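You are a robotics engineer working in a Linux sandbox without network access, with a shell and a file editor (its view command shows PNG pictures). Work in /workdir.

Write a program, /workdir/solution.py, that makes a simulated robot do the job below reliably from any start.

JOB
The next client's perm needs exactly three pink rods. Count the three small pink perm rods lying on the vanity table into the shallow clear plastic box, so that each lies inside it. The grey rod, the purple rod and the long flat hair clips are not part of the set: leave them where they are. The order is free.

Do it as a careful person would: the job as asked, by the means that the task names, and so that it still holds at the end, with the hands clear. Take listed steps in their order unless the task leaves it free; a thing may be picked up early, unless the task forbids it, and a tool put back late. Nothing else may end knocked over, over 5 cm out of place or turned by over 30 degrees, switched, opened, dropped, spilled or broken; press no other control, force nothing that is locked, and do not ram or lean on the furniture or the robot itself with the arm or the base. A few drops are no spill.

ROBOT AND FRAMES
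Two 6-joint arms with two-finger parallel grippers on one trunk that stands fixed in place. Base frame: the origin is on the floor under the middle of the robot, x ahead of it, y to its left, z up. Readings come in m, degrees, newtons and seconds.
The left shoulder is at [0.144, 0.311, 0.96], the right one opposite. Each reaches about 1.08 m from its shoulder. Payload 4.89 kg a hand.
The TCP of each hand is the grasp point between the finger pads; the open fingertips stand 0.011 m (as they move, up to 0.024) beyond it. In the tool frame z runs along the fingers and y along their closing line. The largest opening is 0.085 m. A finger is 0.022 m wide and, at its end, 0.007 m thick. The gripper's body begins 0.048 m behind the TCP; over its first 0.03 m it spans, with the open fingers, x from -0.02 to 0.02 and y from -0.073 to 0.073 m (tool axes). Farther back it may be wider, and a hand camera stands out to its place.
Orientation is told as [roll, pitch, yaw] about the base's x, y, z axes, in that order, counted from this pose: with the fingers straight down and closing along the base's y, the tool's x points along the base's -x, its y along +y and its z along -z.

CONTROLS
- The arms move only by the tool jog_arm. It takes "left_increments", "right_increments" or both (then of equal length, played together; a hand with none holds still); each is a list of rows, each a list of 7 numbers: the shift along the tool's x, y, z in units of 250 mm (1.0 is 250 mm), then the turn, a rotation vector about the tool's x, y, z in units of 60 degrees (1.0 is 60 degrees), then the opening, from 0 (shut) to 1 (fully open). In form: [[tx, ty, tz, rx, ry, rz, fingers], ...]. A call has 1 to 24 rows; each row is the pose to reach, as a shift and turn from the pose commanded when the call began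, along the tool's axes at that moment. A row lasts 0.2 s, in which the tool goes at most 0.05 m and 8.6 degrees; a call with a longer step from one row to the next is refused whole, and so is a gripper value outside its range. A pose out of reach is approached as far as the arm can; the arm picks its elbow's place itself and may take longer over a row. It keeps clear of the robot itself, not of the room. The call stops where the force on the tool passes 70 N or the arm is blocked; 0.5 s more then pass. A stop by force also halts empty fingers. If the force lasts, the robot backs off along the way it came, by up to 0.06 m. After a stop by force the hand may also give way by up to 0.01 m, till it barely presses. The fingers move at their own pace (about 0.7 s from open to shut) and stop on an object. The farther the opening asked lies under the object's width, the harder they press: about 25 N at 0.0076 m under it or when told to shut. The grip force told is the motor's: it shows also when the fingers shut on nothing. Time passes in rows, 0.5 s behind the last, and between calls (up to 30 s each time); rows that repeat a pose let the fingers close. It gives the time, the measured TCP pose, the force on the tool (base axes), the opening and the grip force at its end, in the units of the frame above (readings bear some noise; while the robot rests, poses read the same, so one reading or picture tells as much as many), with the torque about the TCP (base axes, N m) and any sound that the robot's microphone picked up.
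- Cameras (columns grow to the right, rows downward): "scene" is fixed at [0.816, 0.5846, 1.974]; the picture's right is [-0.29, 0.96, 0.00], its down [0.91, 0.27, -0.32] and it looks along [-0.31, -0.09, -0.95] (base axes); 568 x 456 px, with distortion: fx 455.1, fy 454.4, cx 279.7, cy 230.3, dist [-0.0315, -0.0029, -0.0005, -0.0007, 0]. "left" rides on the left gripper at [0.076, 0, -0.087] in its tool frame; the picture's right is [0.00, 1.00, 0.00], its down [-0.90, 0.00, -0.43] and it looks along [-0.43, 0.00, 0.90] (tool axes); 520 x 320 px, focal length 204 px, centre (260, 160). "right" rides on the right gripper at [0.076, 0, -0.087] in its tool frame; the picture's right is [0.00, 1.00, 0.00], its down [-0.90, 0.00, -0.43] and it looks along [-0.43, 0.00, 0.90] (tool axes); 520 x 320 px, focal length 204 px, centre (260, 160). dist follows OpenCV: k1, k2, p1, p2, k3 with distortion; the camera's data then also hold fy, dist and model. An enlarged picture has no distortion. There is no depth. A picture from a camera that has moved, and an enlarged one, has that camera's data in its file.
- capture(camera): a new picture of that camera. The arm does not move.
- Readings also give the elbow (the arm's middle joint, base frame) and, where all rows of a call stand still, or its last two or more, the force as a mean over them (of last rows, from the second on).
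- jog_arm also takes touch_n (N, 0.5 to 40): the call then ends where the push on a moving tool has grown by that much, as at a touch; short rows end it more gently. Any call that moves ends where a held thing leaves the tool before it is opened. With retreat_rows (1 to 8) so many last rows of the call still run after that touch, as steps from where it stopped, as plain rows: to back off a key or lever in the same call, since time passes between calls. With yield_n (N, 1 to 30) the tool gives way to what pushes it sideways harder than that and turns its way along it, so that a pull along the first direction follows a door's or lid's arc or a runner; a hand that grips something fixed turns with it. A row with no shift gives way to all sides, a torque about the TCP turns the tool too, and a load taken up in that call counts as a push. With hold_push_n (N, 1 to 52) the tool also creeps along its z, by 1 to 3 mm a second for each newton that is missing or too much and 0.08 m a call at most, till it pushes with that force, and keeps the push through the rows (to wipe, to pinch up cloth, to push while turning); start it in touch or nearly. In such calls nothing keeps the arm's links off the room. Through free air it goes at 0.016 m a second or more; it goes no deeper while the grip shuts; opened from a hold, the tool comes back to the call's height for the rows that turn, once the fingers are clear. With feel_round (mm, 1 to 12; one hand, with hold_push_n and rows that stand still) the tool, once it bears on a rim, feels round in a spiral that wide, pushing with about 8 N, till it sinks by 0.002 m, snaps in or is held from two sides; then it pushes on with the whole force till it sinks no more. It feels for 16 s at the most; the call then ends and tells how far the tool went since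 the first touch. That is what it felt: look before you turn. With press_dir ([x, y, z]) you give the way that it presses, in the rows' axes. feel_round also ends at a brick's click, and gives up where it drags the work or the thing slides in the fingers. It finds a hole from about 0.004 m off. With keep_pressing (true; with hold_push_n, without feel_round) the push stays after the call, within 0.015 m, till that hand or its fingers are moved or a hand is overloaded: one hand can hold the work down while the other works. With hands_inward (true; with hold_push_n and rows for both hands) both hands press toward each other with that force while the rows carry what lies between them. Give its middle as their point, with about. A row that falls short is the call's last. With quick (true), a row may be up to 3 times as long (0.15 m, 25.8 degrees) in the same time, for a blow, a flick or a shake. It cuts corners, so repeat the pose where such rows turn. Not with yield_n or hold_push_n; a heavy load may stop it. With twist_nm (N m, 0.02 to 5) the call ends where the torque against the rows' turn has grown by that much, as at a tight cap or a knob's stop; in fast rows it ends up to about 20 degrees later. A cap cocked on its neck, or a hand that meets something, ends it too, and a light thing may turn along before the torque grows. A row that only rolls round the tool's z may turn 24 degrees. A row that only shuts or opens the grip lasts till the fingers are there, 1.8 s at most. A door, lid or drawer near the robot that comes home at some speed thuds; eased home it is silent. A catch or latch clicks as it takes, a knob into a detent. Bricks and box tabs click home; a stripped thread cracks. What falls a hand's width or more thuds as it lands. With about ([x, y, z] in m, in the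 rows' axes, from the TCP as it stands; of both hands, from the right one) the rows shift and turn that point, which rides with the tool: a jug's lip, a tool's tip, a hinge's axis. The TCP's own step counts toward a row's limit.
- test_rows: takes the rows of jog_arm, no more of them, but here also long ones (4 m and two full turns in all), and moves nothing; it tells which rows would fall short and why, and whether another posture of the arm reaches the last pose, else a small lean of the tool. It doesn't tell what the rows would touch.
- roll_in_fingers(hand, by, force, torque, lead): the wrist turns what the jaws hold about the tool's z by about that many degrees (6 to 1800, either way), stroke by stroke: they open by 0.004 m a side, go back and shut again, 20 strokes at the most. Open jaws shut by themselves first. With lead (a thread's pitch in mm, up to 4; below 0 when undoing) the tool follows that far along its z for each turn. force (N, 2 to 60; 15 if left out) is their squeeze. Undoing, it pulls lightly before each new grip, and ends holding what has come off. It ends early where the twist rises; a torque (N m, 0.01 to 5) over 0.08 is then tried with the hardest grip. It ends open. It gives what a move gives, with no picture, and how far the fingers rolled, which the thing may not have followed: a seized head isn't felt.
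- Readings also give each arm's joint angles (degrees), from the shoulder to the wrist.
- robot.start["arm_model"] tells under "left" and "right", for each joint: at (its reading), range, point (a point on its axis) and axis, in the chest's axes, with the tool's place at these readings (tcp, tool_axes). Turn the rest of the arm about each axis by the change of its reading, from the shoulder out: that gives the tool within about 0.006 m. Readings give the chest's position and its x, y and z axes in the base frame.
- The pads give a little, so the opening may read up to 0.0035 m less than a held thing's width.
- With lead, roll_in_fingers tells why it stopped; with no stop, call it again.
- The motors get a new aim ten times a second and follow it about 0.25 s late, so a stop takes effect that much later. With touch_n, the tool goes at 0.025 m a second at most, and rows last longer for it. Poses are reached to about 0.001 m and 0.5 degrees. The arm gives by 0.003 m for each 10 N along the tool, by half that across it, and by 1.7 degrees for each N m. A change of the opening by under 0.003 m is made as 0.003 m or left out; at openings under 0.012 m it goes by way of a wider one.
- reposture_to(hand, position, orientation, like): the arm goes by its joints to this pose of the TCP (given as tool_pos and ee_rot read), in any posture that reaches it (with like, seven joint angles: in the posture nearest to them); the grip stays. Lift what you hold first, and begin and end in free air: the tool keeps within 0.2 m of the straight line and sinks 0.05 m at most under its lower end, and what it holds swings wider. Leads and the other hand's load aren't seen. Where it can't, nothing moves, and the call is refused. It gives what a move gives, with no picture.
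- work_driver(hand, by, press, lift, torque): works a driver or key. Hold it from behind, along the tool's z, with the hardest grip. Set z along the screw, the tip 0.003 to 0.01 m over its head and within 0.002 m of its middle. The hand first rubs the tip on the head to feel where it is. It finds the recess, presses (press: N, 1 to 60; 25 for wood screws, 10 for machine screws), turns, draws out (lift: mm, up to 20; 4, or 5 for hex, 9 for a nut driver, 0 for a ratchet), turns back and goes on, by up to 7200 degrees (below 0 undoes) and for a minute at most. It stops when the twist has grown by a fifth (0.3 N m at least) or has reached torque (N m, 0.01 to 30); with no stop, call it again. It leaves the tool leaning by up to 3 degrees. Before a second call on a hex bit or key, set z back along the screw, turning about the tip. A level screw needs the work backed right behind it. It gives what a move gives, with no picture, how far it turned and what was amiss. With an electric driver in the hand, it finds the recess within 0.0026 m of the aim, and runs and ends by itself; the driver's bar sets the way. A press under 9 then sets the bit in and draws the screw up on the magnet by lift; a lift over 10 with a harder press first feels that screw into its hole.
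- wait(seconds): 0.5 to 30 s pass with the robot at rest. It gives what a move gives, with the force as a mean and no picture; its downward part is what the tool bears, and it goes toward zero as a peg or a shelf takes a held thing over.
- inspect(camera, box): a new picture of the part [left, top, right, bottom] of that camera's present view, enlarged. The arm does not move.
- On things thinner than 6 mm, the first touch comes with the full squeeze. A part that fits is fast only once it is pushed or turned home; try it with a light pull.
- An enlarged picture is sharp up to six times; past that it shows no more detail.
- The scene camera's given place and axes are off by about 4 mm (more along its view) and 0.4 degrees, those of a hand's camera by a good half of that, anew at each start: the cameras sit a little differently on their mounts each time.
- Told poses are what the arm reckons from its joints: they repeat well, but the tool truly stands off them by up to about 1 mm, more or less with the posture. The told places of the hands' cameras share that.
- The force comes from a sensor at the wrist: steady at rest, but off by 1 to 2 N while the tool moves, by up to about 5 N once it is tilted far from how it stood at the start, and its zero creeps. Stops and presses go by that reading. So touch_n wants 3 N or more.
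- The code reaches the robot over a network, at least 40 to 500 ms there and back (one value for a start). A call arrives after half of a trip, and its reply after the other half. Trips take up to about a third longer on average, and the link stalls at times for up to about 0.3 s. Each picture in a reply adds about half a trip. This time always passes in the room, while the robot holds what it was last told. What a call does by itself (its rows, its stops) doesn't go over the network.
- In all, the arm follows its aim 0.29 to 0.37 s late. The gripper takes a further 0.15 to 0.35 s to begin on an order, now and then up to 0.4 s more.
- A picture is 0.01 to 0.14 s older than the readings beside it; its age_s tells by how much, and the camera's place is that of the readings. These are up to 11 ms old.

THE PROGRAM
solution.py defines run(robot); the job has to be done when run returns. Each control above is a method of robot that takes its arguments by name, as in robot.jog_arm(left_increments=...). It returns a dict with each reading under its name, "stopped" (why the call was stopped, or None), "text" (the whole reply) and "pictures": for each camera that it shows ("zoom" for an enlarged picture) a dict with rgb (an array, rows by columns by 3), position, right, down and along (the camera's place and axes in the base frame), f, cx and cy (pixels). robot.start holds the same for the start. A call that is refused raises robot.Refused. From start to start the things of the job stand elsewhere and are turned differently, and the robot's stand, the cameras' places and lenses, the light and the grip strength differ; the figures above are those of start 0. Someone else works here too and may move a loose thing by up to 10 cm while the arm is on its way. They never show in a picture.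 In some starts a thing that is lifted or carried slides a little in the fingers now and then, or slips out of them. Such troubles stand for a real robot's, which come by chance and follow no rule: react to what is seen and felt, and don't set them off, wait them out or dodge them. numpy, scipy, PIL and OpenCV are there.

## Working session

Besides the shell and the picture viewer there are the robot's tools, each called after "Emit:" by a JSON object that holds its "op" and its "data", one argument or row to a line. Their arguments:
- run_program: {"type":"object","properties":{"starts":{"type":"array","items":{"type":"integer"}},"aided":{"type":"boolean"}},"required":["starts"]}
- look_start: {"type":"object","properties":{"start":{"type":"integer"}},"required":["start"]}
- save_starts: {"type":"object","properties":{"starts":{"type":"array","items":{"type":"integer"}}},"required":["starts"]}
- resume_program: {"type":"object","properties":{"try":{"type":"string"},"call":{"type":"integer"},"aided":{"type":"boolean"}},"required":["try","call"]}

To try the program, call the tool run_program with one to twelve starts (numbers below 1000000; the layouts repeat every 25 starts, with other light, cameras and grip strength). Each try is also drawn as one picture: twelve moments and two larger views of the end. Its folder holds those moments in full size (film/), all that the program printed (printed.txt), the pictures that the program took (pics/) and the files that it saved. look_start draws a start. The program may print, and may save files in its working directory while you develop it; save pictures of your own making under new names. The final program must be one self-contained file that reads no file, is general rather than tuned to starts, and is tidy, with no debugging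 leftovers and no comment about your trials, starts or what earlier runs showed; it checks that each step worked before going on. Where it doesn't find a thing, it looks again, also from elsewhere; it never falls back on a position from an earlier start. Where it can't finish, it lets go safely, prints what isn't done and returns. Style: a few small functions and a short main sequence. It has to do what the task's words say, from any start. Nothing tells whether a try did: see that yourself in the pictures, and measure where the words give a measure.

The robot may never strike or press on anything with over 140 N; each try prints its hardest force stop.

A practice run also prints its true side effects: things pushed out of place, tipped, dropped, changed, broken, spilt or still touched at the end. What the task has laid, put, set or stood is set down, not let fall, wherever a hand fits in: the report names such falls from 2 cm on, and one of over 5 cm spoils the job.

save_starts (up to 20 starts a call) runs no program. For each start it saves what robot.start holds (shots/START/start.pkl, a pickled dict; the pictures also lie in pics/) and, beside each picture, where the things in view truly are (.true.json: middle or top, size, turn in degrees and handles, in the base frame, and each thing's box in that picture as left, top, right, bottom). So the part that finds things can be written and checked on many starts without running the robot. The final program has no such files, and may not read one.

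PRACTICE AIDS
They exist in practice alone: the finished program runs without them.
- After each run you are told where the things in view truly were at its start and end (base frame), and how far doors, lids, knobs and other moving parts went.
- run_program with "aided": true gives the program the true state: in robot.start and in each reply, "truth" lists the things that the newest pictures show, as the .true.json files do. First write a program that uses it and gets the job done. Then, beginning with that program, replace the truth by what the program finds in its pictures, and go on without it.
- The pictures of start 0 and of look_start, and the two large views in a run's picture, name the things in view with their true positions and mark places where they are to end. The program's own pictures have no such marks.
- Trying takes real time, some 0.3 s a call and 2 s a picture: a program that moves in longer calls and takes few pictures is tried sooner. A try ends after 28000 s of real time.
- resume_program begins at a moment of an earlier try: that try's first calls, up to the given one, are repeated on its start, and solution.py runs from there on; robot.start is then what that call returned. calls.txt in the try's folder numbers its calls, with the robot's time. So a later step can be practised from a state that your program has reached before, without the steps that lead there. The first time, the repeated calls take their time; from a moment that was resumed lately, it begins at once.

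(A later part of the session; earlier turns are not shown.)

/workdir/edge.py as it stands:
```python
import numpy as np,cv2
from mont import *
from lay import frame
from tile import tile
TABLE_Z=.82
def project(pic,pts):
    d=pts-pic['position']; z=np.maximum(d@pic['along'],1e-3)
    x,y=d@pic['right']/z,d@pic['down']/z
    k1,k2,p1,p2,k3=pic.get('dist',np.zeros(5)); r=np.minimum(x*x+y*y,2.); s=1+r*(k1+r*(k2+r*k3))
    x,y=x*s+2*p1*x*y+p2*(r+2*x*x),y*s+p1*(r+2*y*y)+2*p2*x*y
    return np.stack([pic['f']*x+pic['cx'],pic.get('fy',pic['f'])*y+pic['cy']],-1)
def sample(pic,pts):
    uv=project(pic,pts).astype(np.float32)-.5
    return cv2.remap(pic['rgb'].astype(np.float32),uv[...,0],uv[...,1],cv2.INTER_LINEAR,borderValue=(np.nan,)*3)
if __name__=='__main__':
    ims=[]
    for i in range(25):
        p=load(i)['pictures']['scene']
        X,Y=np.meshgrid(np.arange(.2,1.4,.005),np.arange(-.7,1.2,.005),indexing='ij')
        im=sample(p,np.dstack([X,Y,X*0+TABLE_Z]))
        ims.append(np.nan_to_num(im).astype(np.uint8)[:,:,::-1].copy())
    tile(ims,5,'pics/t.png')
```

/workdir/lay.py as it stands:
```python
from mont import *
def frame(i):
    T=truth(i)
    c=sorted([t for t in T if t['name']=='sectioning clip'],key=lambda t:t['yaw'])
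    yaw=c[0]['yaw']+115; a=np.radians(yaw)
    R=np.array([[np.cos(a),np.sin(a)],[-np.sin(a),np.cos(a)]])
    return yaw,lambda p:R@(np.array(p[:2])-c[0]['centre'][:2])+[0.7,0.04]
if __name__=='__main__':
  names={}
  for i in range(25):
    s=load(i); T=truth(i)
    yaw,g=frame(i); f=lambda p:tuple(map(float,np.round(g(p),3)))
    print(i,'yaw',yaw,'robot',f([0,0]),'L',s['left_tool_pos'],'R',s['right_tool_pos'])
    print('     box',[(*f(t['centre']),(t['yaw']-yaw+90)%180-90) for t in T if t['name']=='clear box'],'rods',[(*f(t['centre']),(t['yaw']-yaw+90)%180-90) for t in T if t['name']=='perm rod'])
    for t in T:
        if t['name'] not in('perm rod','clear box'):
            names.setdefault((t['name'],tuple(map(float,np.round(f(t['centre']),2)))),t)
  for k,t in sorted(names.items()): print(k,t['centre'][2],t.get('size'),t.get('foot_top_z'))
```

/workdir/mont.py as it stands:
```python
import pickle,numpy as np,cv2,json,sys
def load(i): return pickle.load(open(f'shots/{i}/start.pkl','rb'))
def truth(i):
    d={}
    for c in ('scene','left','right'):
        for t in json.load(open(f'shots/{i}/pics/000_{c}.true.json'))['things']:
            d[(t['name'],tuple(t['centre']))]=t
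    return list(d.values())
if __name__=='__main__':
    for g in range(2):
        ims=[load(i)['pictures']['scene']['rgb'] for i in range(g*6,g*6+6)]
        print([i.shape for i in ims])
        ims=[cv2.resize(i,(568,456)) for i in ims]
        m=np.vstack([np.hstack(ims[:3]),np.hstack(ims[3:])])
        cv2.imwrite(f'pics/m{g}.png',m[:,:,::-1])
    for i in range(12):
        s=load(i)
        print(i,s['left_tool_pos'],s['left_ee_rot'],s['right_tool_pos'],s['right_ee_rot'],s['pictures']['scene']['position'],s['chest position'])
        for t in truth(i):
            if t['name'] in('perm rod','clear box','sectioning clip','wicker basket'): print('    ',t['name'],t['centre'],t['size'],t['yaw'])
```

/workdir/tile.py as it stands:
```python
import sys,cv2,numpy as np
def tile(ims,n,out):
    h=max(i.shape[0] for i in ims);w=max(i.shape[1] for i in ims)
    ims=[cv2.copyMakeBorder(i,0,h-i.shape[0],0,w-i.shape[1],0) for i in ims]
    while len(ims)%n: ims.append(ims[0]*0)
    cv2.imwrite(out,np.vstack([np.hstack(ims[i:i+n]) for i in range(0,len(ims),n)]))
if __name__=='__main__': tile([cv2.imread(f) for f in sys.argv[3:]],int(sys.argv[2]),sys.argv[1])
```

View /workdir/pics/t.png

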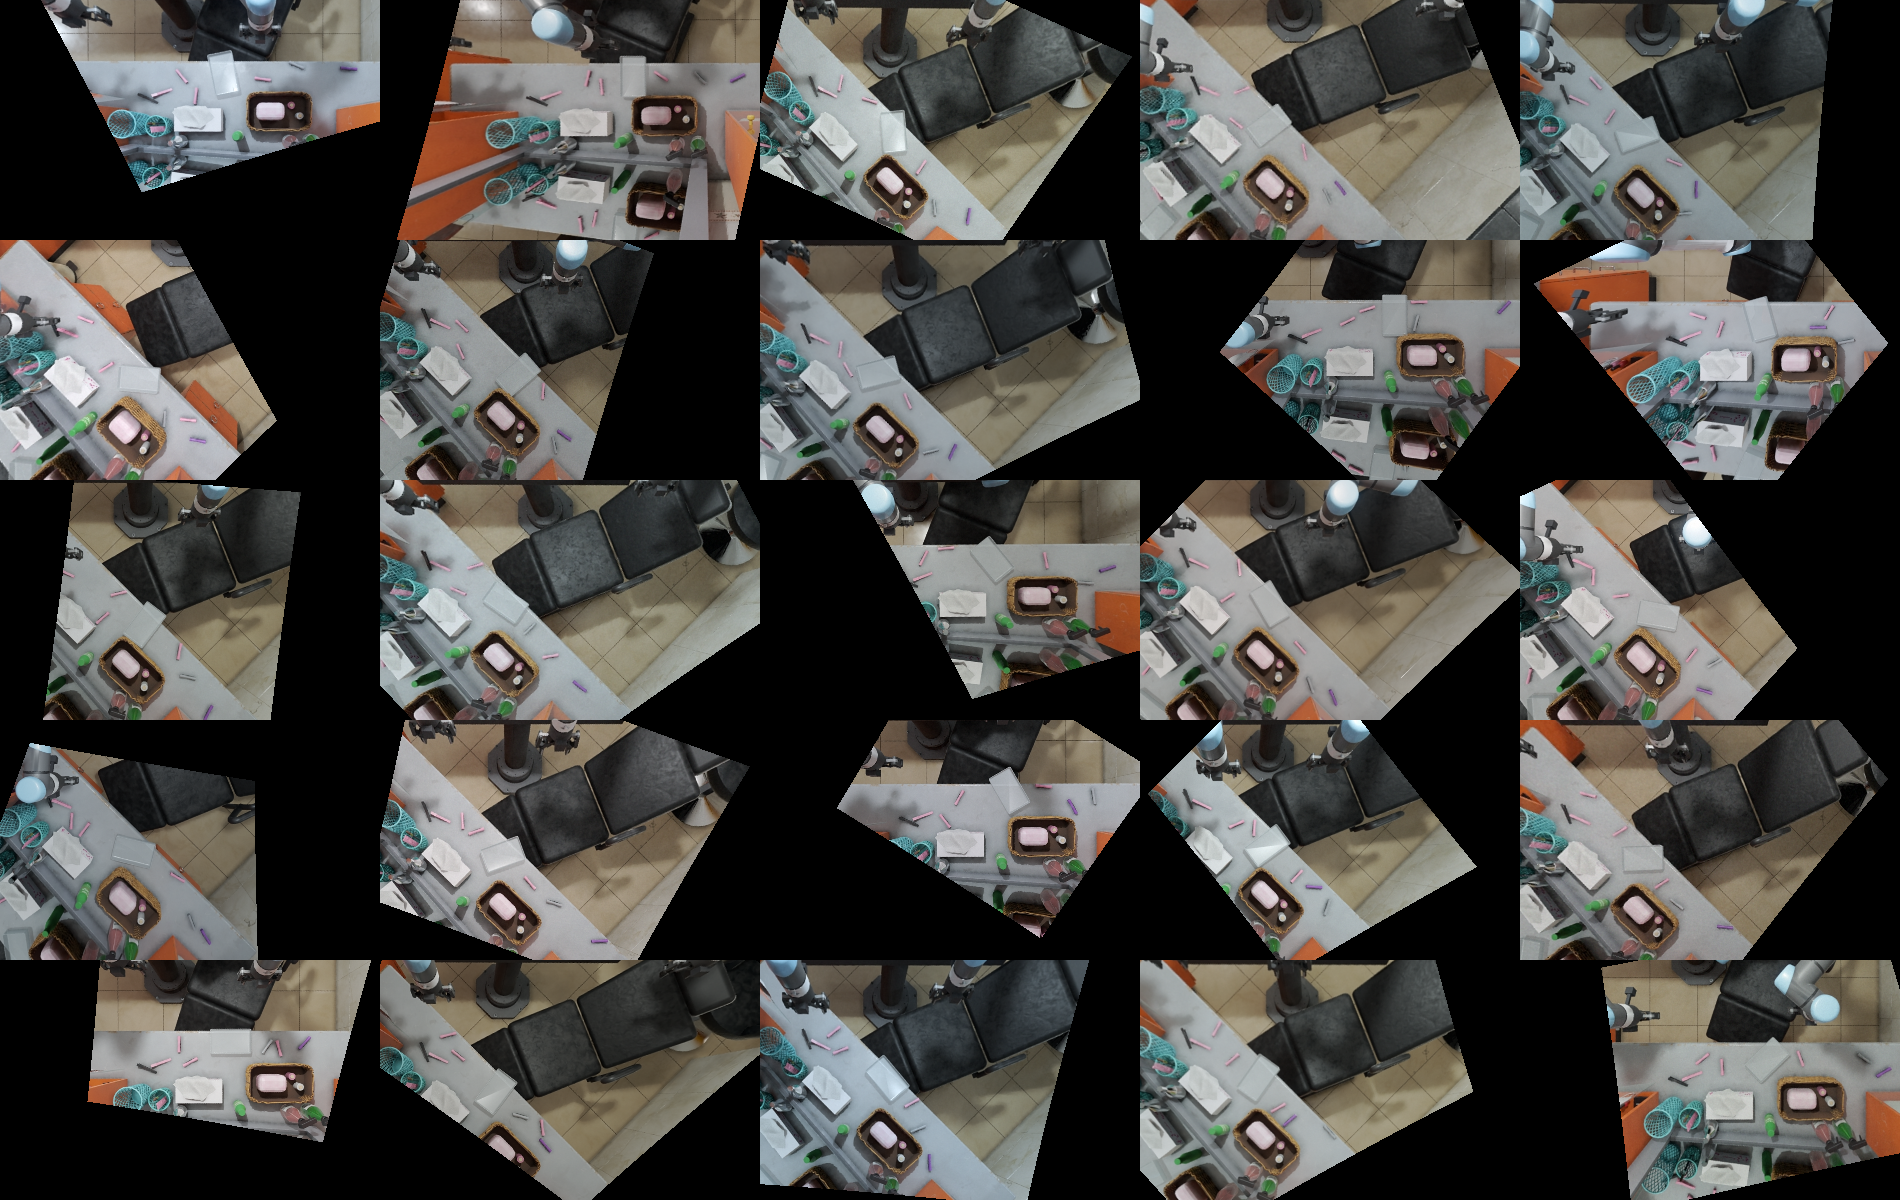

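Emit:
{"op": "save_starts", "data": {
  "starts": [25,26,27,28,29,30,31,32,33,34,35,36,37,38,39,40,41,42,43,44]
}}

```text
shots/25: start.pkl, pics/000_scene.true.json, pics/000_right.true.json, pics/000_left.true.json
shots/26: start.pkl, pics/000_scene.true.json, pics/000_right.true.json, pics/000_left.true.json
shots/27: start.pkl, pics/000_scene.true.json, pics/000_right.true.json, pics/000_left.true.json
shots/28: start.pkl, pics/000_scene.true.json, pics/000_right.true.json, pics/000_left.true.json
shots/29: start.pkl, pics/000_scene.true.json, pics/000_right.true.json, pics/000_left.true.json
shots/30: start.pkl, pics/000_scene.true.json, pics/000_right.true.json, pics/000_left.true.json
shots/31: start.pkl, pics/000_scene.true.json, pics/000_right.true.json, pics/000_left.true.json
shots/32: start.pkl, pics/000_scene.true.json, pics/000_right.true.json, pics/000_left.true.json
shots/33: start.pkl, pics/000_scene.true.json, pics/000_right.true.json, pics/000_left.true.json
shots/34: start.pkl, pics/000_scene.true.json, pics/000_right.true.json, pics/000_left.true.json
shots/35: start.pkl, pics/000_scene.true.json, pics/000_right.true.json, pics/000_left.true.json
shots/36: start.pkl, pics/000_scene.true.json, pics/000_right.true.json, pics/000_left.true.json
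shots/37: start.pkl, pics/000_scene.true.json, pics/000_right.true.json, pics/000_left.true.json
shots/38: start.pkl, pics/000_scene.true.json, pics/000_right.true.json, pics/000_left.true.json
shots/39: start.pkl, pics/000_scene.true.json, pics/000_right.true.json, pics/000_left.true.json
shots/40: start.pkl, pics/000_scene.true.json, pics/000_right.true.json, pics/000_left.true.json
shots/41: start.pkl, pics/000_scene.true.json, pics/000_right.true.json, pics/000_left.true.json
shots/42: start.pkl, pics/000_scene.true.json, pics/000_right.true.json, pics/000_left.true.json
shots/43: start.pkl, pics/000_scene.true.json, pics/000_right.true.json, pics/000_left.true.json
shots/44: start.pkl, pics/000_scene.true.json, pics/000_right.true.json, pics/000_left.true.json
```

Emit:
{"op": "save_starts", "data": {
  "starts": [45,46,47,48,49,50,51,52,53,54,55,56,57,58,59,60,61,62,63,64]
}}

```text
shots/45: start.pkl, pics/000_scene.true.json, pics/000_right.true.json, pics/000_left.true.json
shots/46: start.pkl, pics/000_scene.true.json, pics/000_right.true.json, pics/000_left.true.json
shots/47: start.pkl, pics/000_scene.true.json, pics/000_right.true.json, pics/000_left.true.json
shots/48: start.pkl, pics/000_scene.true.json, pics/000_right.true.json, pics/000_left.true.json
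shots/49: start.pkl, pics/000_scene.true.json, pics/000_right.true.json, pics/000_left.true.json
shots/50: start.pkl, pics/000_scene.true.json, pics/000_right.true.json, pics/000_left.true.json
shots/51: start.pkl, pics/000_scene.true.json, pics/000_right.true.json, pics/000_left.true.json
shots/52: start.pkl, pics/000_scene.true.json, pics/000_right.true.json, pics/000_left.true.json
shots/53: start.pkl, pics/000_scene.true.json, pics/000_right.true.json, pics/000_left.true.json
shots/54: start.pkl, pics/000_scene.true.json, pics/000_right.true.json, pics/000_left.true.json
shots/55: start.pkl, pics/000_scene.true.json, pics/000_right.true.json, pics/000_left.true.json
shots/56: start.pkl, pics/000_scene.true.json, pics/000_right.true.json, pics/000_left.true.json
shots/57: start.pkl, pics/000_scene.true.json, pics/000_right.true.json, pics/000_left.true.json
shots/58: start.pkl, pics/000_scene.true.json, pics/000_right.true.json, pics/000_left.true.json
shots/59: start.pkl, pics/000_scene.true.json, pics/000_right.true.json, pics/000_left.true.json
shots/60: start.pkl, pics/000_scene.true.json, pics/000_right.true.json, pics/000_left.true.json
shots/61: start.pkl, pics/000_scene.true.json, pics/000_right.true.json, pics/000_left.true.json
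shots/62: start.pkl, pics/000_scene.true.json, pics/000_right.true.json, pics/000_left.true.json
shots/63: start.pkl, pics/000_scene.true.json, pics/000_right.true.json, pics/000_left.true.json
shots/64: start.pkl, pics/000_scene.true.json, pics/000_right.true.json, pics/000_left.true.json
```

```bash
cd /workdir; cat > edge2.py <<'E'
from edge import *
import time
def find_edge(pic):
    depth,side=np.meshgrid(np.arange(.15,1.0,.004),np.arange(-1.3,1.3,.015),indexing='ij')
    def best(angle):
        c,s=np.cos(angle),np.sin(angle)
        rgb=sample(pic,np.dstack([c*depth-s*side,s*depth+c*side,0*depth+TABLE_Z]))
        grey=rgb[...,2]-np.ptp(rgb,axis=2)
        step=np.minimum(grey[4:]-grey[:-4],60)[:-30]
        behind=np.stack([grey[k:k-34 or None]-grey[:-34] for k in (10,18,26,34)])
        score=np.nansum(np.clip(np.minimum(step,np.median(behind,0)),-20,60),1)
        score=np.convolve(score,[1,1,1],'same')
        k=score.argmax()
        return score[k],angle,depth[k+2,0]
    r=[best(a) for a in np.radians(np.arange(-90,90,1.5))]
    a=max(r)[1]
    second=max(x for x in r if abs(x[1]-a)>.12)[0]
    return max(best(b) for b in a+np.radians(np.arange(-1.25,1.3,.25))),second
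if __name__=='__main__':
  for i in range(65):
    s=load(i); t=time.time()
    (sc,a,d),sec=find_edge(s['pictures']['scene'])
    yaw,g=frame(i%25)
    e=g([d*np.cos(a),d*np.sin(a)])
    print(i,round(sc),round(sec),round(np.degrees(a)-yaw,1),round(d,3),e.round(3),round(time.time()-t,1))
E
python3 - <<'E'
import re
s=open('/workdir/lay.py').read()
s=s.replace("    yaw=c[0]['yaw']+115;","    if i%25==20: return 0,lambda p:np.array(p[:2])-(np.array([t for t in c if t['yaw']==-70][0]['centre'][:2])-[.67,.11])\n    yaw=c[0]['yaw']+115;")
open('/workdir/lay.py','w').write(s)
E
python3 edge2.py
```

```text
0 11977 3542 0.0 0.502 [0.502 0.   ] 1.5
1 17210 4072 0.0 0.514 [ 0.514 -0.05 ] 1.3
2 16652 3460 -0.2 0.566 [ 0.516 -0.102] 1.4
3 16757 4181 0.2 0.546 [ 0.496 -0.098] 1.1
4 14298 3094 -0.2 0.618 [ 0.518 -0.103] 1.3
5 18265 4571 0.0 0.542 [ 0.492 -0.1  ] 1.4
6 12923 3320 -0.2 0.554 [ 0.504 -0.053] 1.5
7 15497 4051 0.2 0.614 [ 0.514 -0.098] 1.2
8 13524 2918 0.2 0.498 [ 0.498 -0.048] 1.5
9 14807 2387 0.0 0.506 [ 0.506 -0.05 ] 1.5
10 11566 3231 0.0 0.57 [ 0.52 -0.1 ] 1.5
11 17810 4825 -0.2 0.558 [ 0.508 -0.052] 1.2
12 12233 3013 0.5 0.522 [0.522 0.005] 1.5
13 15197 3205 0.2 0.562 [ 0.512 -0.047] 1.4
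14 17190 3628 -0.2 0.538 [ 0.488 -0.053] 1.5
15 14439 2260 0.5 0.546 [ 0.496 -0.045] 1.5
16 16035 3021 0.2 0.61 [ 0.51  -0.098] 1.4
17 13406 3384 0.0 0.514 [0.514 0.   ] 1.6
18 11450 4461 0.2 0.558 [ 0.508 -0.047] 1.5
19 17854 5862 0.0 0.61 [ 0.51  -0.101] 1.3
20 11904 3526 0.0 0.55 [0.5 0. ] 1.6
21 15311 3271 0.0 0.618 [ 0.518 -0.101] 1.4
22 9772 3641 0.0 0.562 [ 0.512 -0.05 ] 1.3
23 13856 6287 -0.2 0.554 [ 0.504 -0.053] 1.3
24 15829 2373 0.0 0.61 [ 0.51 -0.05] 1.4
25 14727 3467 0.0 0.518 [0.518 0.   ] 1.5
26 11610 3333 0.2 0.51 [ 0.51  -0.048] 1.6
27 15723 6059 0.0 0.566 [ 0.516 -0.1  ] 1.2
28 15845 3788 -0.2 0.546 [ 0.496 -0.102] 1.5
29 17300 4545 0.2 0.61 [ 0.51  -0.097] 1.1
30 16107 4188 0.2 0.562 [ 0.512 -0.098] 1.2
31 11845 3198 0.2 0.542 [ 0.492 -0.048] 1.6
32 17595 2121 0.2 0.622 [ 0.522 -0.098] 1.4
33 16910 3603 0.5 0.514 [ 0.514 -0.046] 1.4
34 16716 3328 0.2 0.506 [ 0.506 -0.048] 1.4
35 15092 2989 0.2 0.566 [ 0.516 -0.098] 1.4
36 14428 2557 0.0 0.55 [ 0.5  -0.05] 1.4
37 16899 2920 0.5 0.514 [0.514 0.004] 1.3
38 13850 5231 0.0 0.57 [ 0.52 -0.05] 1.3
39 16772 4347 0.2 0.562 [ 0.512 -0.048] 1.5
40 19069 2703 -0.2 0.546 [ 0.496 -0.052] 1.4
41 18203 5039 0.2 0.602 [ 0.502 -0.098] 1.3
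42 10237 2528 0.2 0.514 [0.514 0.002] 1.6
43 12628 3066 -0.5 0.554 [ 0.504 -0.055] 1.6
44 17703 5205 0.0 0.602 [ 0.502 -0.101] 1.3
45 11444 3649 0.2 0.562 [0.512 0.002] 1.5
46 12791 4032 -0.2 0.614 [ 0.514 -0.103] 1.3
47 16215 2771 -0.2 0.558 [ 0.508 -0.052] 1.4
48 15099 3346 0.0 0.574 [ 0.524 -0.051] 1.4
49 16192 5635 0.2 0.618 [ 0.518 -0.047] 1.4
50 13538 4243 -0.2 0.506 [ 0.506 -0.002] 1.5
51 16276 5268 0.0 0.506 [ 0.506 -0.05 ] 1.4
52 16502 7385 0.2 0.562 [ 0.512 -0.098] 1.1
53 13537 6550 0.0 0.55 [ 0.5 -0.1] 1.3
54 15050 4441 0.0 0.598 [ 0.498 -0.1  ] 1.0
55 11923 3349 0.0 0.558 [ 0.508 -0.1  ] 1.4
56 17023 3146 -0.2 0.546 [ 0.496 -0.053] 1.5
57 13535 3607 0.2 0.618 [ 0.518 -0.098] 1.5
58 11898 4137 -0.5 0.498 [ 0.498 -0.054] 1.5
59 16066 4319 -0.2 0.49 [ 0.49  -0.052] 1.5
60 17662 4156 0.2 0.562 [ 0.512 -0.098] 1.3
61 12175 5426 0.0 0.562 [ 0.512 -0.05 ] 1.2
62 17512 8633 0.0 0.498 [0.498 0.   ] 1.2
63 18191 7702 0.2 0.57 [ 0.52  -0.047] 1.2
64 18561 4810 0.5 0.558 [ 0.508 -0.046] 1.1
```

```bash
cd /workdir; cat > core.py <<'E'
import numpy as np, cv2, pickle
from scipy.spatial.transform import Rotation as Rot
TABLE_Z=.82
DOWN=np.diag([-1.,1.,-1.])
UP=np.array([0.,0.,1.])
def unit(v): return v/np.linalg.norm(v,axis=-1,keepdims=True)
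def dot(a,b): return (a*b).sum(-1)
def project(pic,pts):
    d=pts-pic['position']; z=np.maximum(d@pic['along'],1e-3)
    x,y=d@pic['right']/z,d@pic['down']/z
    k1,k2,p1,p2,k3=pic.get('dist',np.zeros(5)); r=np.minimum(x*x+y*y,2.); s=1+r*(k1+r*(k2+r*k3))
    x,y=x*s+2*p1*x*y+p2*(r+2*x*x),y*s+p1*(r+2*y*y)+2*p2*x*y
    return np.stack([pic['f']*x+pic['cx'],pic.get('fy',pic['f'])*y+pic['cy']],-1)
def sample(pic,pts):
    uv=project(pic,pts).astype(np.float32)-.5
    return cv2.remap(pic['rgb'].astype(np.float32),uv[...,0],uv[...,1],cv2.INTER_LINEAR,borderValue=(np.nan,)*3)
def find_edge(pic):
    depth,side=np.meshgrid(np.arange(.15,1.0,.004),np.arange(-1.3,1.3,.015),indexing='ij')
    def best(angle):
        c,s=np.cos(angle),np.sin(angle)
        rgb=sample(pic,np.dstack([c*depth-s*side,s*depth+c*side,0*depth+TABLE_Z]))
        grey=rgb[...,2]-np.ptp(rgb,axis=2)
        step=np.minimum(grey[4:]-grey[:-4],60)[:-30]
        behind=np.stack([grey[k:k-34 or None]-grey[:-34] for k in (10,18,26,34)])
        score=np.nansum(np.clip(np.minimum(step,np.median(behind,0)),-20,60),1)
        score=np.convolve(score,[1,1,1],'same')
        k=score.argmax()
        return score[k],angle,depth[k+2,0]
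    a=max(best(a) for a in np.radians(np.arange(-90,90,1.5)))[1]
    return max(best(b) for b in a+np.radians(np.arange(-1.25,1.3,.25)))[1:]
def tip_reach(opening):
    return .024-.057+np.sqrt(.057**2-(opening/2-.006)**2)
class Arm:
    def __init__(self,robot,name):
        self.robot,self.name,self.state=robot,name,robot.start
        m=robot.start['arm_model'][name]
        pt,ax=np.array(m['point']),np.array(m['axis'])
        self.base=pt[0]+robot.start['chest position']
        self.offset=(pt[5]-pt[0])@ax[1]
        self.upper,self.fore=(np.linalg.norm(np.cross(pt[b]-pt[a],ax[1])) for a,b in((1,3),(3,4)))
        self.wrist=abs((pt[6]-pt[5])@ax[5]); self.tool=abs((m['tcp']-pt[5])@ax[6])
        self.opening=.085
    def read(self,key): return np.array(self.state[f'{self.name}_{key}'])
    def pose(self): return self.read('tool_pos'),Rot.from_euler('xyz',self.read('ee_rot'),degrees=True).as_matrix()@DOWN
    def links(self,p,z):
        w=p-self.tool*z; v=w-self.base
        heading=np.arctan2(v[...,1],v[...,0])-np.arcsin(np.clip(self.offset/np.hypot(v[...,0],v[...,1]),-1,1))
        n=np.stack([-np.sin(heading),np.cos(heading),0*heading],-1)
        out=unit(np.cross(z,n))
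        return w,out,w-self.wrist*out-self.offset*n,n
    def roll(self,p,R):
        out=self.links(p,R[...,2])[1]
        return np.arctan2(-dot(R[...,1],out),-dot(R[...,0],out))
    def slack(self,p,R):
        return self.upper+self.fore-np.linalg.norm(self.links(p,R[...,2])[2]-self.base,axis=-1)
    def path(self,p0,R0,p1,R1,t):
        t=t[:,None]; p=p0+t*(p1-p0); z=unit(R0[:,2]+t*(R1[:,2]-R0[:,2]))
        r0,r1=self.roll(p0,R0),self.roll(p1,R1); r=r0+t*(r1-r0)
        out=self.links(p,z)[1]; x=-np.cos(r)*out-np.sin(r)*np.cross(out,z)
        return p,np.stack([x,np.cross(z,x),z],-1)
    def move(self,p1,R1=None,opening=None,step=.04,**kw):
        p0,R0=self.pose(); R1=R0 if R1 is None else R1
        if opening is not None: self.opening=opening
        p,R=self.path(p0,R0,p1,R1,np.linspace(0,1,41))
        turn=np.degrees(Rot.from_matrix(R[:-1].transpose(0,2,1)@R[1:]).magnitude()).max()*40
        n=int(np.ceil(max(np.linalg.norm(p1-p0)/step,turn/7.5,1)))
        t=np.r_[np.arange(1,n)/n,1-.25/n,1]
        p,R=self.path(p0,R0,p1,R1,t)
        for k in range(0,len(t),24):
            pa,Ra=self.pose()
            rows=np.c_[(p[k:k+24]-pa)@Ra/.25,Rot.from_matrix(Ra.T@R[k:k+24]).as_rotvec(degrees=True)/60]
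            self.jog(rows,**kw)
            if self.state['stopped']: return False
        return True
    def jog(self,rows,**kw):
        self.state=self.robot.jog_arm(**{self.name+'_increments':[[*map(float,r),min(self.opening/.085,1.)] for r in rows]},**kw)
    def grip(self,opening,n=1):
        self.opening=opening; self.jog(np.zeros((n,6)))
    def park(self):
        p,R=self.pose(); v=unit((p-self.base)*[1,1,0])
        return self.move(self.base+.3*v+[0,0,.16],DOWN)
def orient(yaw,lean=(0,0)):
    """lean: rotation that swings the fingers toward this horizontal vector (rad)"""
    return Rot.from_rotvec([lean[1],-lean[0],0]).as_matrix()@Rot.from_euler('z',yaw).as_matrix()@DOWN
def zoom(robot,cam,pic,pts):
    uv=project(pic,np.array(pts)); h,w=pic['rgb'].shape[:2]
    lo=np.clip(uv.min(0),0,[w,h]);hi=np.clip(uv.max(0),0,[w,h])
    if (hi-lo).min()<12: return None
    return robot.inspect(camera=cam,box=[int(x) for x in (*lo,*hi)])['pictures']['zoom']
E
cat > exp.py <<'E'
def run(robot):
    L,Rr=Arm(robot,'left'),Arm(robot,'right'); sc=robot.start['pictures']['scene']
    Rr.park(); print(Rr.state['text'])
    p=np.array([.62,.5,1.25]); out=[]
    x=unit(sc['position']-p); z=unit(np.array([1.,0,0])-x*x[0]); 
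    Ra=np.c_[-x,np.cross(z,-x),z]; Rb=np.c_[np.cross(x,z),x,z]
    p=np.array([.68,.5,1.2])
    for R,gs in((Ra,(.085,.04,.012)),(Rb,(.04,))):
        print('slack',L.slack(p,R),'roll',np.degrees(L.roll(p,R)))
        L.move(p,R); print(L.state['text'])
        for g in gs:
            L.grip(g)
            P,Q=L.pose()
            z=zoom(robot,'scene',sc,[P+Q@[a,b,c] for a in(-.07,.1) for b in(-.09,.09) for c in(.035,-.2)])
            out.append((L.pose(),L.read('opening'),z))
    pickle.dump(out,open('prof.pkl','wb'))
E
cat core.py exp.py > solution.py
```

```text
(no output)
```

Emit:
{"op": "run_program", "data": {
  "starts": [0],
  "aided": true
}}

```text
start 0: the program ran to its end; ended at 15 s after 11 calls; force stops 0; side effects: none; picture: runs/006_start0/film.png
truly, at the start (base frame, m): perm rod middle [0.603, 0.605, 0.828], turned -98.0 degrees; clear box middle [0.578, 0.415, 0.837], turned -169.0 degrees; perm rod middle [0.686, 0.275, 0.828], turned -7.0 degrees; perm rod middle [0.59, 0.206, 0.828], turned -140.0 degrees; perm rod middle [0.534, 0.772, 0.828], turned -113.0 degrees; perm rod middle [0.55, 1.028, 0.828], turned -95.0 degrees; pleated face mask middle [0.691, -0.099, 1.143], turned -83.0 degrees; cotton wool pack middle [0.765, 0.64, 0.876]; threading cotton spool middle [0.735, 0.74, 0.855], turned -90.0 degrees; right glass cabinet door middle [0.722, -0.246, 1.282], turned to 7.0 degrees (shut 0.0, open 100.0); wicker basket middle [0.765, 0.68, 0.862], turned -90.0 degrees; sectioning clip lever middle [0.67, 0.11, 0.832], turned to -0.0 degrees (shut 0.0, open 30.0); sectioning clip lever middle [0.7, 0.04, 0.832], turned to -0.0 degrees (shut 0.0, open 30.0); sectioning clip middle [0.67, 0.11, 0.821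], turned -70.0 degrees; sectioning clip middle [0.7, 0.04, 0.821], turned -115.0 degrees; threading cotton spool middle [0.785, 0.78, 0.855], turned -90.0 degrees
truly, at the end (base frame, m): perm rod middle [0.603, 0.605, 0.828], turned -98.0 degrees; clear box middle [0.578, 0.415, 0.837], turned -169.0 degrees; perm rod middle [0.686, 0.275, 0.828], turned -7.0 degrees; perm rod middle [0.59, 0.206, 0.828], turned -140.0 degrees; perm rod middle [0.534, 0.772, 0.828], turned -113.0 degrees; perm rod middle [0.55, 1.028, 0.828], turned -95.0 degrees; cotton wool pack middle [0.765, 0.64, 0.876]; toner bottle middle [0.88, 0.49, 0.9], turned -90.0 degrees; paper tissue middle [0.782, 0.281, 0.884], its own corners [[0.793, 0.38, 0.889], [0.811, 0.276, 0.889], [0.771, 0.179, 0.885], [0.735, 0.292, 0.823]], 76% lying open; wicker basket middle [0.765, 0.68, 0.862], turned -90.0 degrees; tissue box middle [0.805, 0.3, 0.854], turned -90.0 degrees; threading cotton spool middle [0.735, 0.74, 0.855], turned -90.0 degrees; pleated face mask middle [0.691, -0.099, 1.143], turned -83.0 degrees; rose water spray bottle middle [0.907, 0.74, 0.935], turned -65.0 degrees
truly, parts that move: right glass cabinet door turns from 0 (shut) to 100 (open) degrees: 7 at the start, 7 to 7 on the way, 7 at the end; sectioning clip lever turns from 0 (shut) to 30 (open) degrees: -0 at the start, -0 to -0 on the way, -0 at the end; sectioning clip lever turns from 0 (shut) to 30 (open) degrees: -0 at the start, -0 to -0 on the way, -0 at the end
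time_s: 2.5
left_tool_pos: [0.502, 0.5901, 1.1132]
left_ee_rot: [0.0, 0.0, 0.0]
left_force: [0.1, -0.1, 0.0]
left_ft_torque: [0.01, 0.01, 0.01]
left_opening: 0.0852
left_grasp_force: 0.1
left_joint angles: [-37.5, -5.0, 0.0, 99.1, 94.1, 90.0, -37.5]
left_elbow: [0.035, 0.3921, 1.3831]
right_tool_pos: [0.2645, -0.2003, 1.1199]
right_ee_rot: [0.1, -0.2, 0.2]
right_force: [0.3, 0.6, -0.7]
right_ft_torque: [-0.09, 0.05, -0.02]
right_opening: 0.0852
right_grasp_force: 0.1
right_joint angles: [20.5, -31.5, 0.0, 115.8, 84.5, 90.0, 20.4]
right_elbow: [-0.151, -0.4908, 1.3221]
right joints allow a turn about the tool's z of: [150.0, -190.0]
chest position: [0.0001, -0.0, 0.9599]
chest axes: [[1.0, -0.0001, -0.0001], [0.0001, 1.0, 0.0], [0.0001, 0.0, 1.0]]
slack 0.41718622436032765 roll -3.081285579404838
time_s: 5.8
left_tool_pos: [0.6795, 0.5, 1.2002]
left_ee_rot: [-24.2, -73.6, 23.1]
left_force: [-2.9, -0.4, -0.8]
left_ft_torque: [-0.01, -0.12, -0.01]
left_opening: 0.0852
left_grasp_force: 0.1
left_joint angles: [-32.6, 2.1, 0.0, 121.6, 195.8, 56.8, -3.2]
left_elbow: [0.0772, 0.4219, 1.385]
right_tool_pos: [0.2645, -0.2003, 1.1199]
right_ee_rot: [0.0, -0.1, 0.2]
right_force: [0.4, -0.2, 0.7]
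right_ft_torque: [0.02, 0.08, -0.01]
right_opening: 0.0852
right_grasp_force: 0.0
right_joint angles: [20.6, -31.5, 0.0, 115.7, 84.4, 90.0, 20.4]
right_elbow: [-0.15, -0.491, 1.3231]
left joints allow a turn about the tool's z of: [170.0, -170.0]
chest position: [0.0001, -0.0, 0.9599]
chest axes: [[1.0, -0.0001, 0.0], [0.0001, 1.0, 0.0], [0.0, 0.0, 1.0]]
slack 0.41718622436032765 roll -93.08128557940485
time_s: 13.3
left_tool_pos: [0.6799, 0.4993, 1.1999]
left_ee_rot: [74.9, -6.7, -89.8]
left_force: [-3.0, -0.3, -0.1]
left_ft_torque: [0.01, -0.03, -0.02]
left_opening: 0.012
left_grasp_force: 0.2
left_joint angles: [-32.3, 2.1, 0.0, 121.6, 195.9, 57.4, -92.9]
left_elbow: [0.077, 0.423, 1.385]
right_tool_pos: [0.2645, -0.2003, 1.1199]
right_ee_rot: [0.0, -0.1, 0.2]
right_force: [0.3, -0.1, 0.4]
right_ft_torque: [0.01, 0.07, -0.01]
right_opening: 0.0852
right_grasp_force: 0.0
right_joint angles: [20.6, -31.5, 0.0, 115.7, 84.4, 90.0, 20.4]
right_elbow: [-0.15, -0.491, 1.3231]
left joints allow a turn about the tool's z of: [80.0, -260.0]
chest position: [0.0, -0.0001, 0.9599]
chest axes: [[1.0, 0.0, 0.0001], [0.0, 1.0, 0.0001], [-0.0001, -0.0001, 1.0]]
```

```bash
cd /workdir; cat > prof.py <<'E'
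from core import *
from tile import tile
out=pickle.load(open('runs/006_start0/prof.pkl','rb'));ims=[]
for k,((P,Q),g,z) in enumerate(out):
    A,B=np.meshgrid(np.arange(-.11,.11,.0005),np.arange(-.22,.05,.0005))
    ax=Q[:,1] if k<3 else Q[:,0]
    im=np.nan_to_num(sample(z,P+A[...,None]*ax+B[...,None]*Q[:,2]))
    im=(255*(im/255)**.6).astype(np.uint8)[:,:,::-1].copy()
    for a in range(-100,101,20):
        x=int((a+110)*2);cv2.line(im,(x,0),(x,540),(0,200,0),1) if a==0 else None; cv2.putText(im,str(a),(x-10,535),0,.35,(0,0,255))
        for b in range(-200,41,20): cv2.circle(im,(x,int((b+220)*2)),1,(0,255,255),-1)
    for b in range(-200,41,20): cv2.putText(im,str(b),(0,int((b+220)*2)),0,.35,(0,0,255))
    cv2.putText(im,str(g),(40,20),0,.6,(0,0,255));ims.append(im)
tile(ims,4,'pics/t.png')
E
python3 prof.py
```

```text
(no output)
```

View /workdir/pics/t.png

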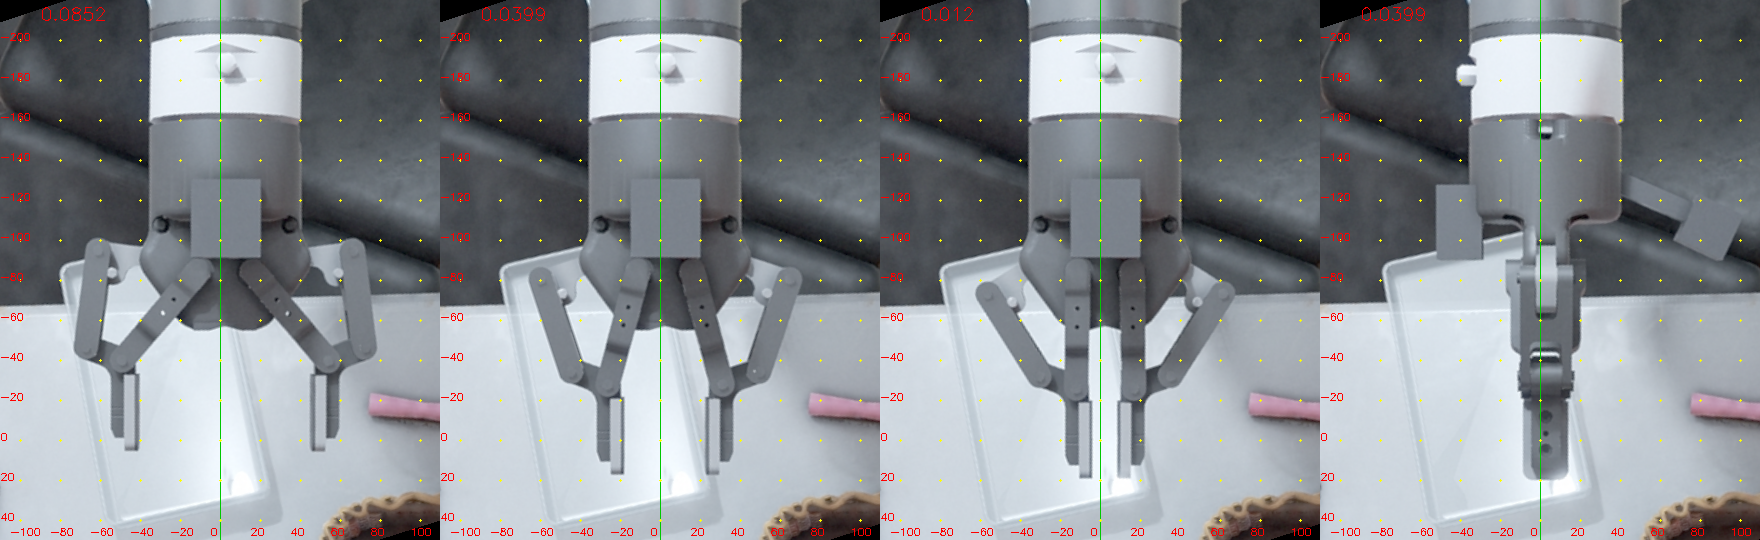

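```bash
cd /workdir; cat > gx.py <<'E'
def grasp_pos(xy,R,g0,g1,clear=.0015):
    low=min((R@[x,s*(g/2+.007),tip_reach(g)])[2] for g in np.linspace(g0,g1,6) for s in(-1,1) for x in(-.011,.011))
    z=TABLE_Z+clear-low
    pad=np.array([[x,0,tip_reach(g1)-d] for x in np.linspace(-.011,.011,12) for d in np.linspace(0,.012,7)])@R.T
    w=np.exp(-((pad[:,2]+z-TABLE_Z-.007)/.003)**2)
    c=w@pad/w.sum()
    return np.array([xy[0]-c[0],xy[1]-c[1],z])
def near(robot,xy,name='perm rod'):
    T=robot.capture(camera='scene')['truth']
    return min((t for t in T if t['name']==name),key=lambda t:np.hypot(*(np.array(t['centre'][:2])-xy)))
def short(t): return (t['centre'],t.get('yaw'),t.get('tilt'))
E
cat > exp.py <<'E'
def run(robot):
    L,Rr=Arm(robot,'left'),Arm(robot,'right'); sc=robot.start['pictures']['scene']
    Rr.park(); xy=np.array([.59,.206])
    for tilt,al in ((0,0),(0,45),(38,0),(38,45),(38,55),(38,-65),(38,90)):
        t=near(robot,xy); xy=np.array(t['centre'][:2])
        head=np.arctan2(*(xy-L.base[:2])[::-1])
        d=(np.radians(t['yaw']+al)-head+np.pi/2)%np.pi-np.pi/2+head
        R=orient(d+np.pi,np.radians(tilt)*np.array([np.cos(d),np.sin(d)]))
        g0=.035 if al==0 else .085; g1=.078 if al==90 else .011
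        p=grasp_pos(xy,R,g0,g1)
        if abs(L.roll(p,R))>3.03: print('roll',L.roll(p,R))
        L.move(np.r_[L.pose()[0][:2],1.0]); L.move(np.r_[p[:2],1.0],R,g0); L.move(p+.04*UP,R)
        t2=near(robot,xy)
        if np.hypot(*(np.array(t2['centre'][:2])-xy))>.002: print('moved',short(t),short(t2)); xy=np.array(t2['centre'][:2]); continue
        ok=L.move(p,R,touch_n=6)
        e=(L.pose()[0]-p).round(4); L.grip(0.)
        o,f,F=L.read('opening'),L.read('grasp_force'),L.read('force')
        robot.capture(camera='left')
        L.move(p+.04*UP,R); t2=near(robot,xy)
        print(tilt,al,'dir',round(np.degrees(d)),ok,e,'open',o,f,F,L.read('opening'),short(t),'->',short(t2))
        L.move(p+.001*UP,R,touch_n=6); L.grip(max(o+.015,.03) if al!=90 else .085); L.move(p+.05*UP,R)
E
cat core.py gx.py exp.py > solution.py
```

```text
(no output)
```

Emit:
{"op": "run_program", "data": {
  "starts": [0],
  "aided": true
}}

```text
start 0: the program ran to its end; ended at 144 s after 96 calls; force stops 0; side effects: none; picture: runs/007_start0/film.png
truly, at the start (base frame, m): perm rod middle [0.603, 0.605, 0.828], turned -98.0 degrees; clear box middle [0.578, 0.415, 0.837], turned -169.0 degrees; perm rod middle [0.686, 0.275, 0.828], turned -7.0 degrees; perm rod middle [0.59, 0.206, 0.828], turned -140.0 degrees; perm rod middle [0.534, 0.772, 0.828], turned -113.0 degrees; perm rod middle [0.55, 1.028, 0.828], turned -95.0 degrees; pleated face mask middle [0.691, -0.099, 1.143], turned -83.0 degrees; cotton wool pack middle [0.765, 0.64, 0.876]; threading cotton spool middle [0.735, 0.74, 0.855], turned -90.0 degrees; right glass cabinet door middle [0.722, -0.246, 1.282], turned to 7.0 degrees (shut 0.0, open 100.0); wicker basket middle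 [0.765, 0.68, 0.862], turned -90.0 degrees; sectioning clip lever middle [0.67, 0.11, 0.832], turned to -0.0 degrees (shut 0.0, open 30.0); sectioning clip lever middle [0.7, 0.04, 0.832], turned to -0.0 degrees (shut 0.0, open 30.0); sectioning clip middle [0.67, 0.11, 0.821], turned -70.0 degrees; sectioning clip middle [0.7, 0.04, 0.821], turned -115.0 degrees; threading cotton spool middle [0.785, 0.78, 0.855], turned -90.0 degrees
truly, at the end (base frame, m): perm rod middle [0.603, 0.605, 0.828], turned -98.0 degrees; clear box middle [0.578, 0.415, 0.837], turned -169.0 degrees; perm rod middle [0.686, 0.275, 0.828], turned -7.0 degrees; perm rod middle [0.588, 0.212, 0.827], turned -35.0 degrees; perm rod middle [0.534, 0.772, 0.828], turned -113.0 degrees; perm rod middle [0.55, 1.028, 0.828], turned -95.0 degrees; sectioning clip lever middle [0.67, 0.11, 0.832], turned to -0.0 degrees (shut 0.0, open 30.0); sectioning clip middle [0.67, 0.11, 0.821], turned -70.0 degrees; paper tissue middle [0.782, 0.281, 0.884], its own corners [[0.793, 0.38, 0.889], [0.811, 0.276, 0.889], [0.771, 0.179, 0.885], [0.735, 0.292, 0.823]], 76% lying open; sectioning clip lever middle [0.7, 0.04, 0.832], turned to -0.0 degrees (shut 0.0, open 30.0); sectioning clip middle [0.7, 0.04, 0.821], turned -115.0 degrees; tissue box middle [0.805, 0.3, 0.854], turned -90.0 degrees; make-up brush middle [0.823, 0.118, 0.909], turned -64.0 degrees; lattice brush pot middle [0.835, 0.125, 0.878], turned -90.0 degrees; comb middle [0.848, 0.135, 0.914], turned 111.0 degrees; lattice table bin middle [0.825, 0.015, 0.915], turned -90.0 degrees
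truly, parts that move: right glass cabinet door turns from 0 (shut) to 100 (open) degrees: 7 at the start, 7 to 7 on the way, 7 at the end; sectioning clip lever turns from 0 (shut) to 30 (open) degrees: -0 at the start, -0 to -0 on the way, -0 at the end; sectioning clip lever turns from 0 (shut) to 30 (open) degrees: -0 at the start, -0 to -0 on the way, -0 at the end
0 0 dir 40 True [ 0.0003 -0.0002  0.0005] open 0.0141 24.2 [ 0.3 -0.1  0.5] 0.0141 ([0.59, 0.206, 0.828], -140.0, 0) -> ([0.59, 0.206, 0.867], -140.0, 1)
0 45 dir -95 True [-0.0003  0.0002  0.0003] open 0.0159 24.8 [-0.1 -0.4  0.7] 0.0159 ([0.586, 0.21, 0.827], -140.0, 30) -> ([0.586, 0.211, 0.866], -94.0, 30)
38 0 dir -95 True [-0.0003  0.0002  0.0002] open 0.0159 24.5 [ 2.3 -0.3  0.9] 0.0159 ([0.586, 0.211, 0.827], -95.0, 30) -> ([0.587, 0.211, 0.867], -95.0, 30)
38 45 dir -50 True [0.0001 0.0002 0.0003] open 0.0159 24.5 [ 0.3 -1.3  4.3] 0.0159 ([0.586, 0.211, 0.827], -95.0, 30) -> ([0.589, 0.209, 0.864], -47.0, 29)
38 55 dir 8 True [ 0.0001 -0.      0.0003] open 0.0159 24.5 [-2.8 -1.1  1.1] 0.0159 ([0.588, 0.209, 0.827], -47.0, 30) -> ([0.589, 0.209, 0.866], 6.0, 30)
38 -65 dir -59 True [ 0.0004  0.0003 -0.0006] open 0.0171 23.8 [ 2.3 -0.8 15.2] 0.0021 ([0.589, 0.209, 0.827], 6.0, 30) -> ([0.587, 0.212, 0.827], -35.0, 30)
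38 90 dir 55 True [ 0.0001 -0.0002  0.0005] open 0.0801 24.6 [-3.5 -0.9 -0.6] 0.0801 ([0.588, 0.212, 0.827], -35.0, 30) -> ([0.588, 0.212, 0.866], -35.0, 30)
```

```bash
cd /workdir; cat > exp.py <<'E'
def run(robot):
    L,Rr=Arm(robot,'left'),Arm(robot,'right'); sc=robot.start['pictures']['scene']
    a,d=find_edge(sc); A=np.array([[np.cos(a),np.sin(a),0],[-np.sin(a),np.cos(a),0]])
    W=lambda u,v:np.array([d+u,v])@A+TABLE_Z*UP
    ok=[Rr.park(),L.park()]
    pics=[robot.capture(camera='scene')['pictures']['scene']]
    for s in np.arange(-1.2,1.3,.33):
        if min(np.linalg.norm((W(0,s)-x.base)[:2]) for x in (L,Rr))<1.15:
            uv=project(sc,np.array([W(.1,s+k) for k in (-.13,0,.13)]))
            if ((uv>0)&(uv<[568,456])).all(1).any():
                z=zoom(robot,'scene',sc,[W(u,s+v) for u in(-.1,.28) for v in(-.19,.19)])
                if z: pics.append(z)
    pickle.dump((a,d,pics),open('survey.pkl','wb'))
    if not all(ok): print(ok)
E
cat core.py gx.py exp.py > solution.py
```

```text
(no output)
```

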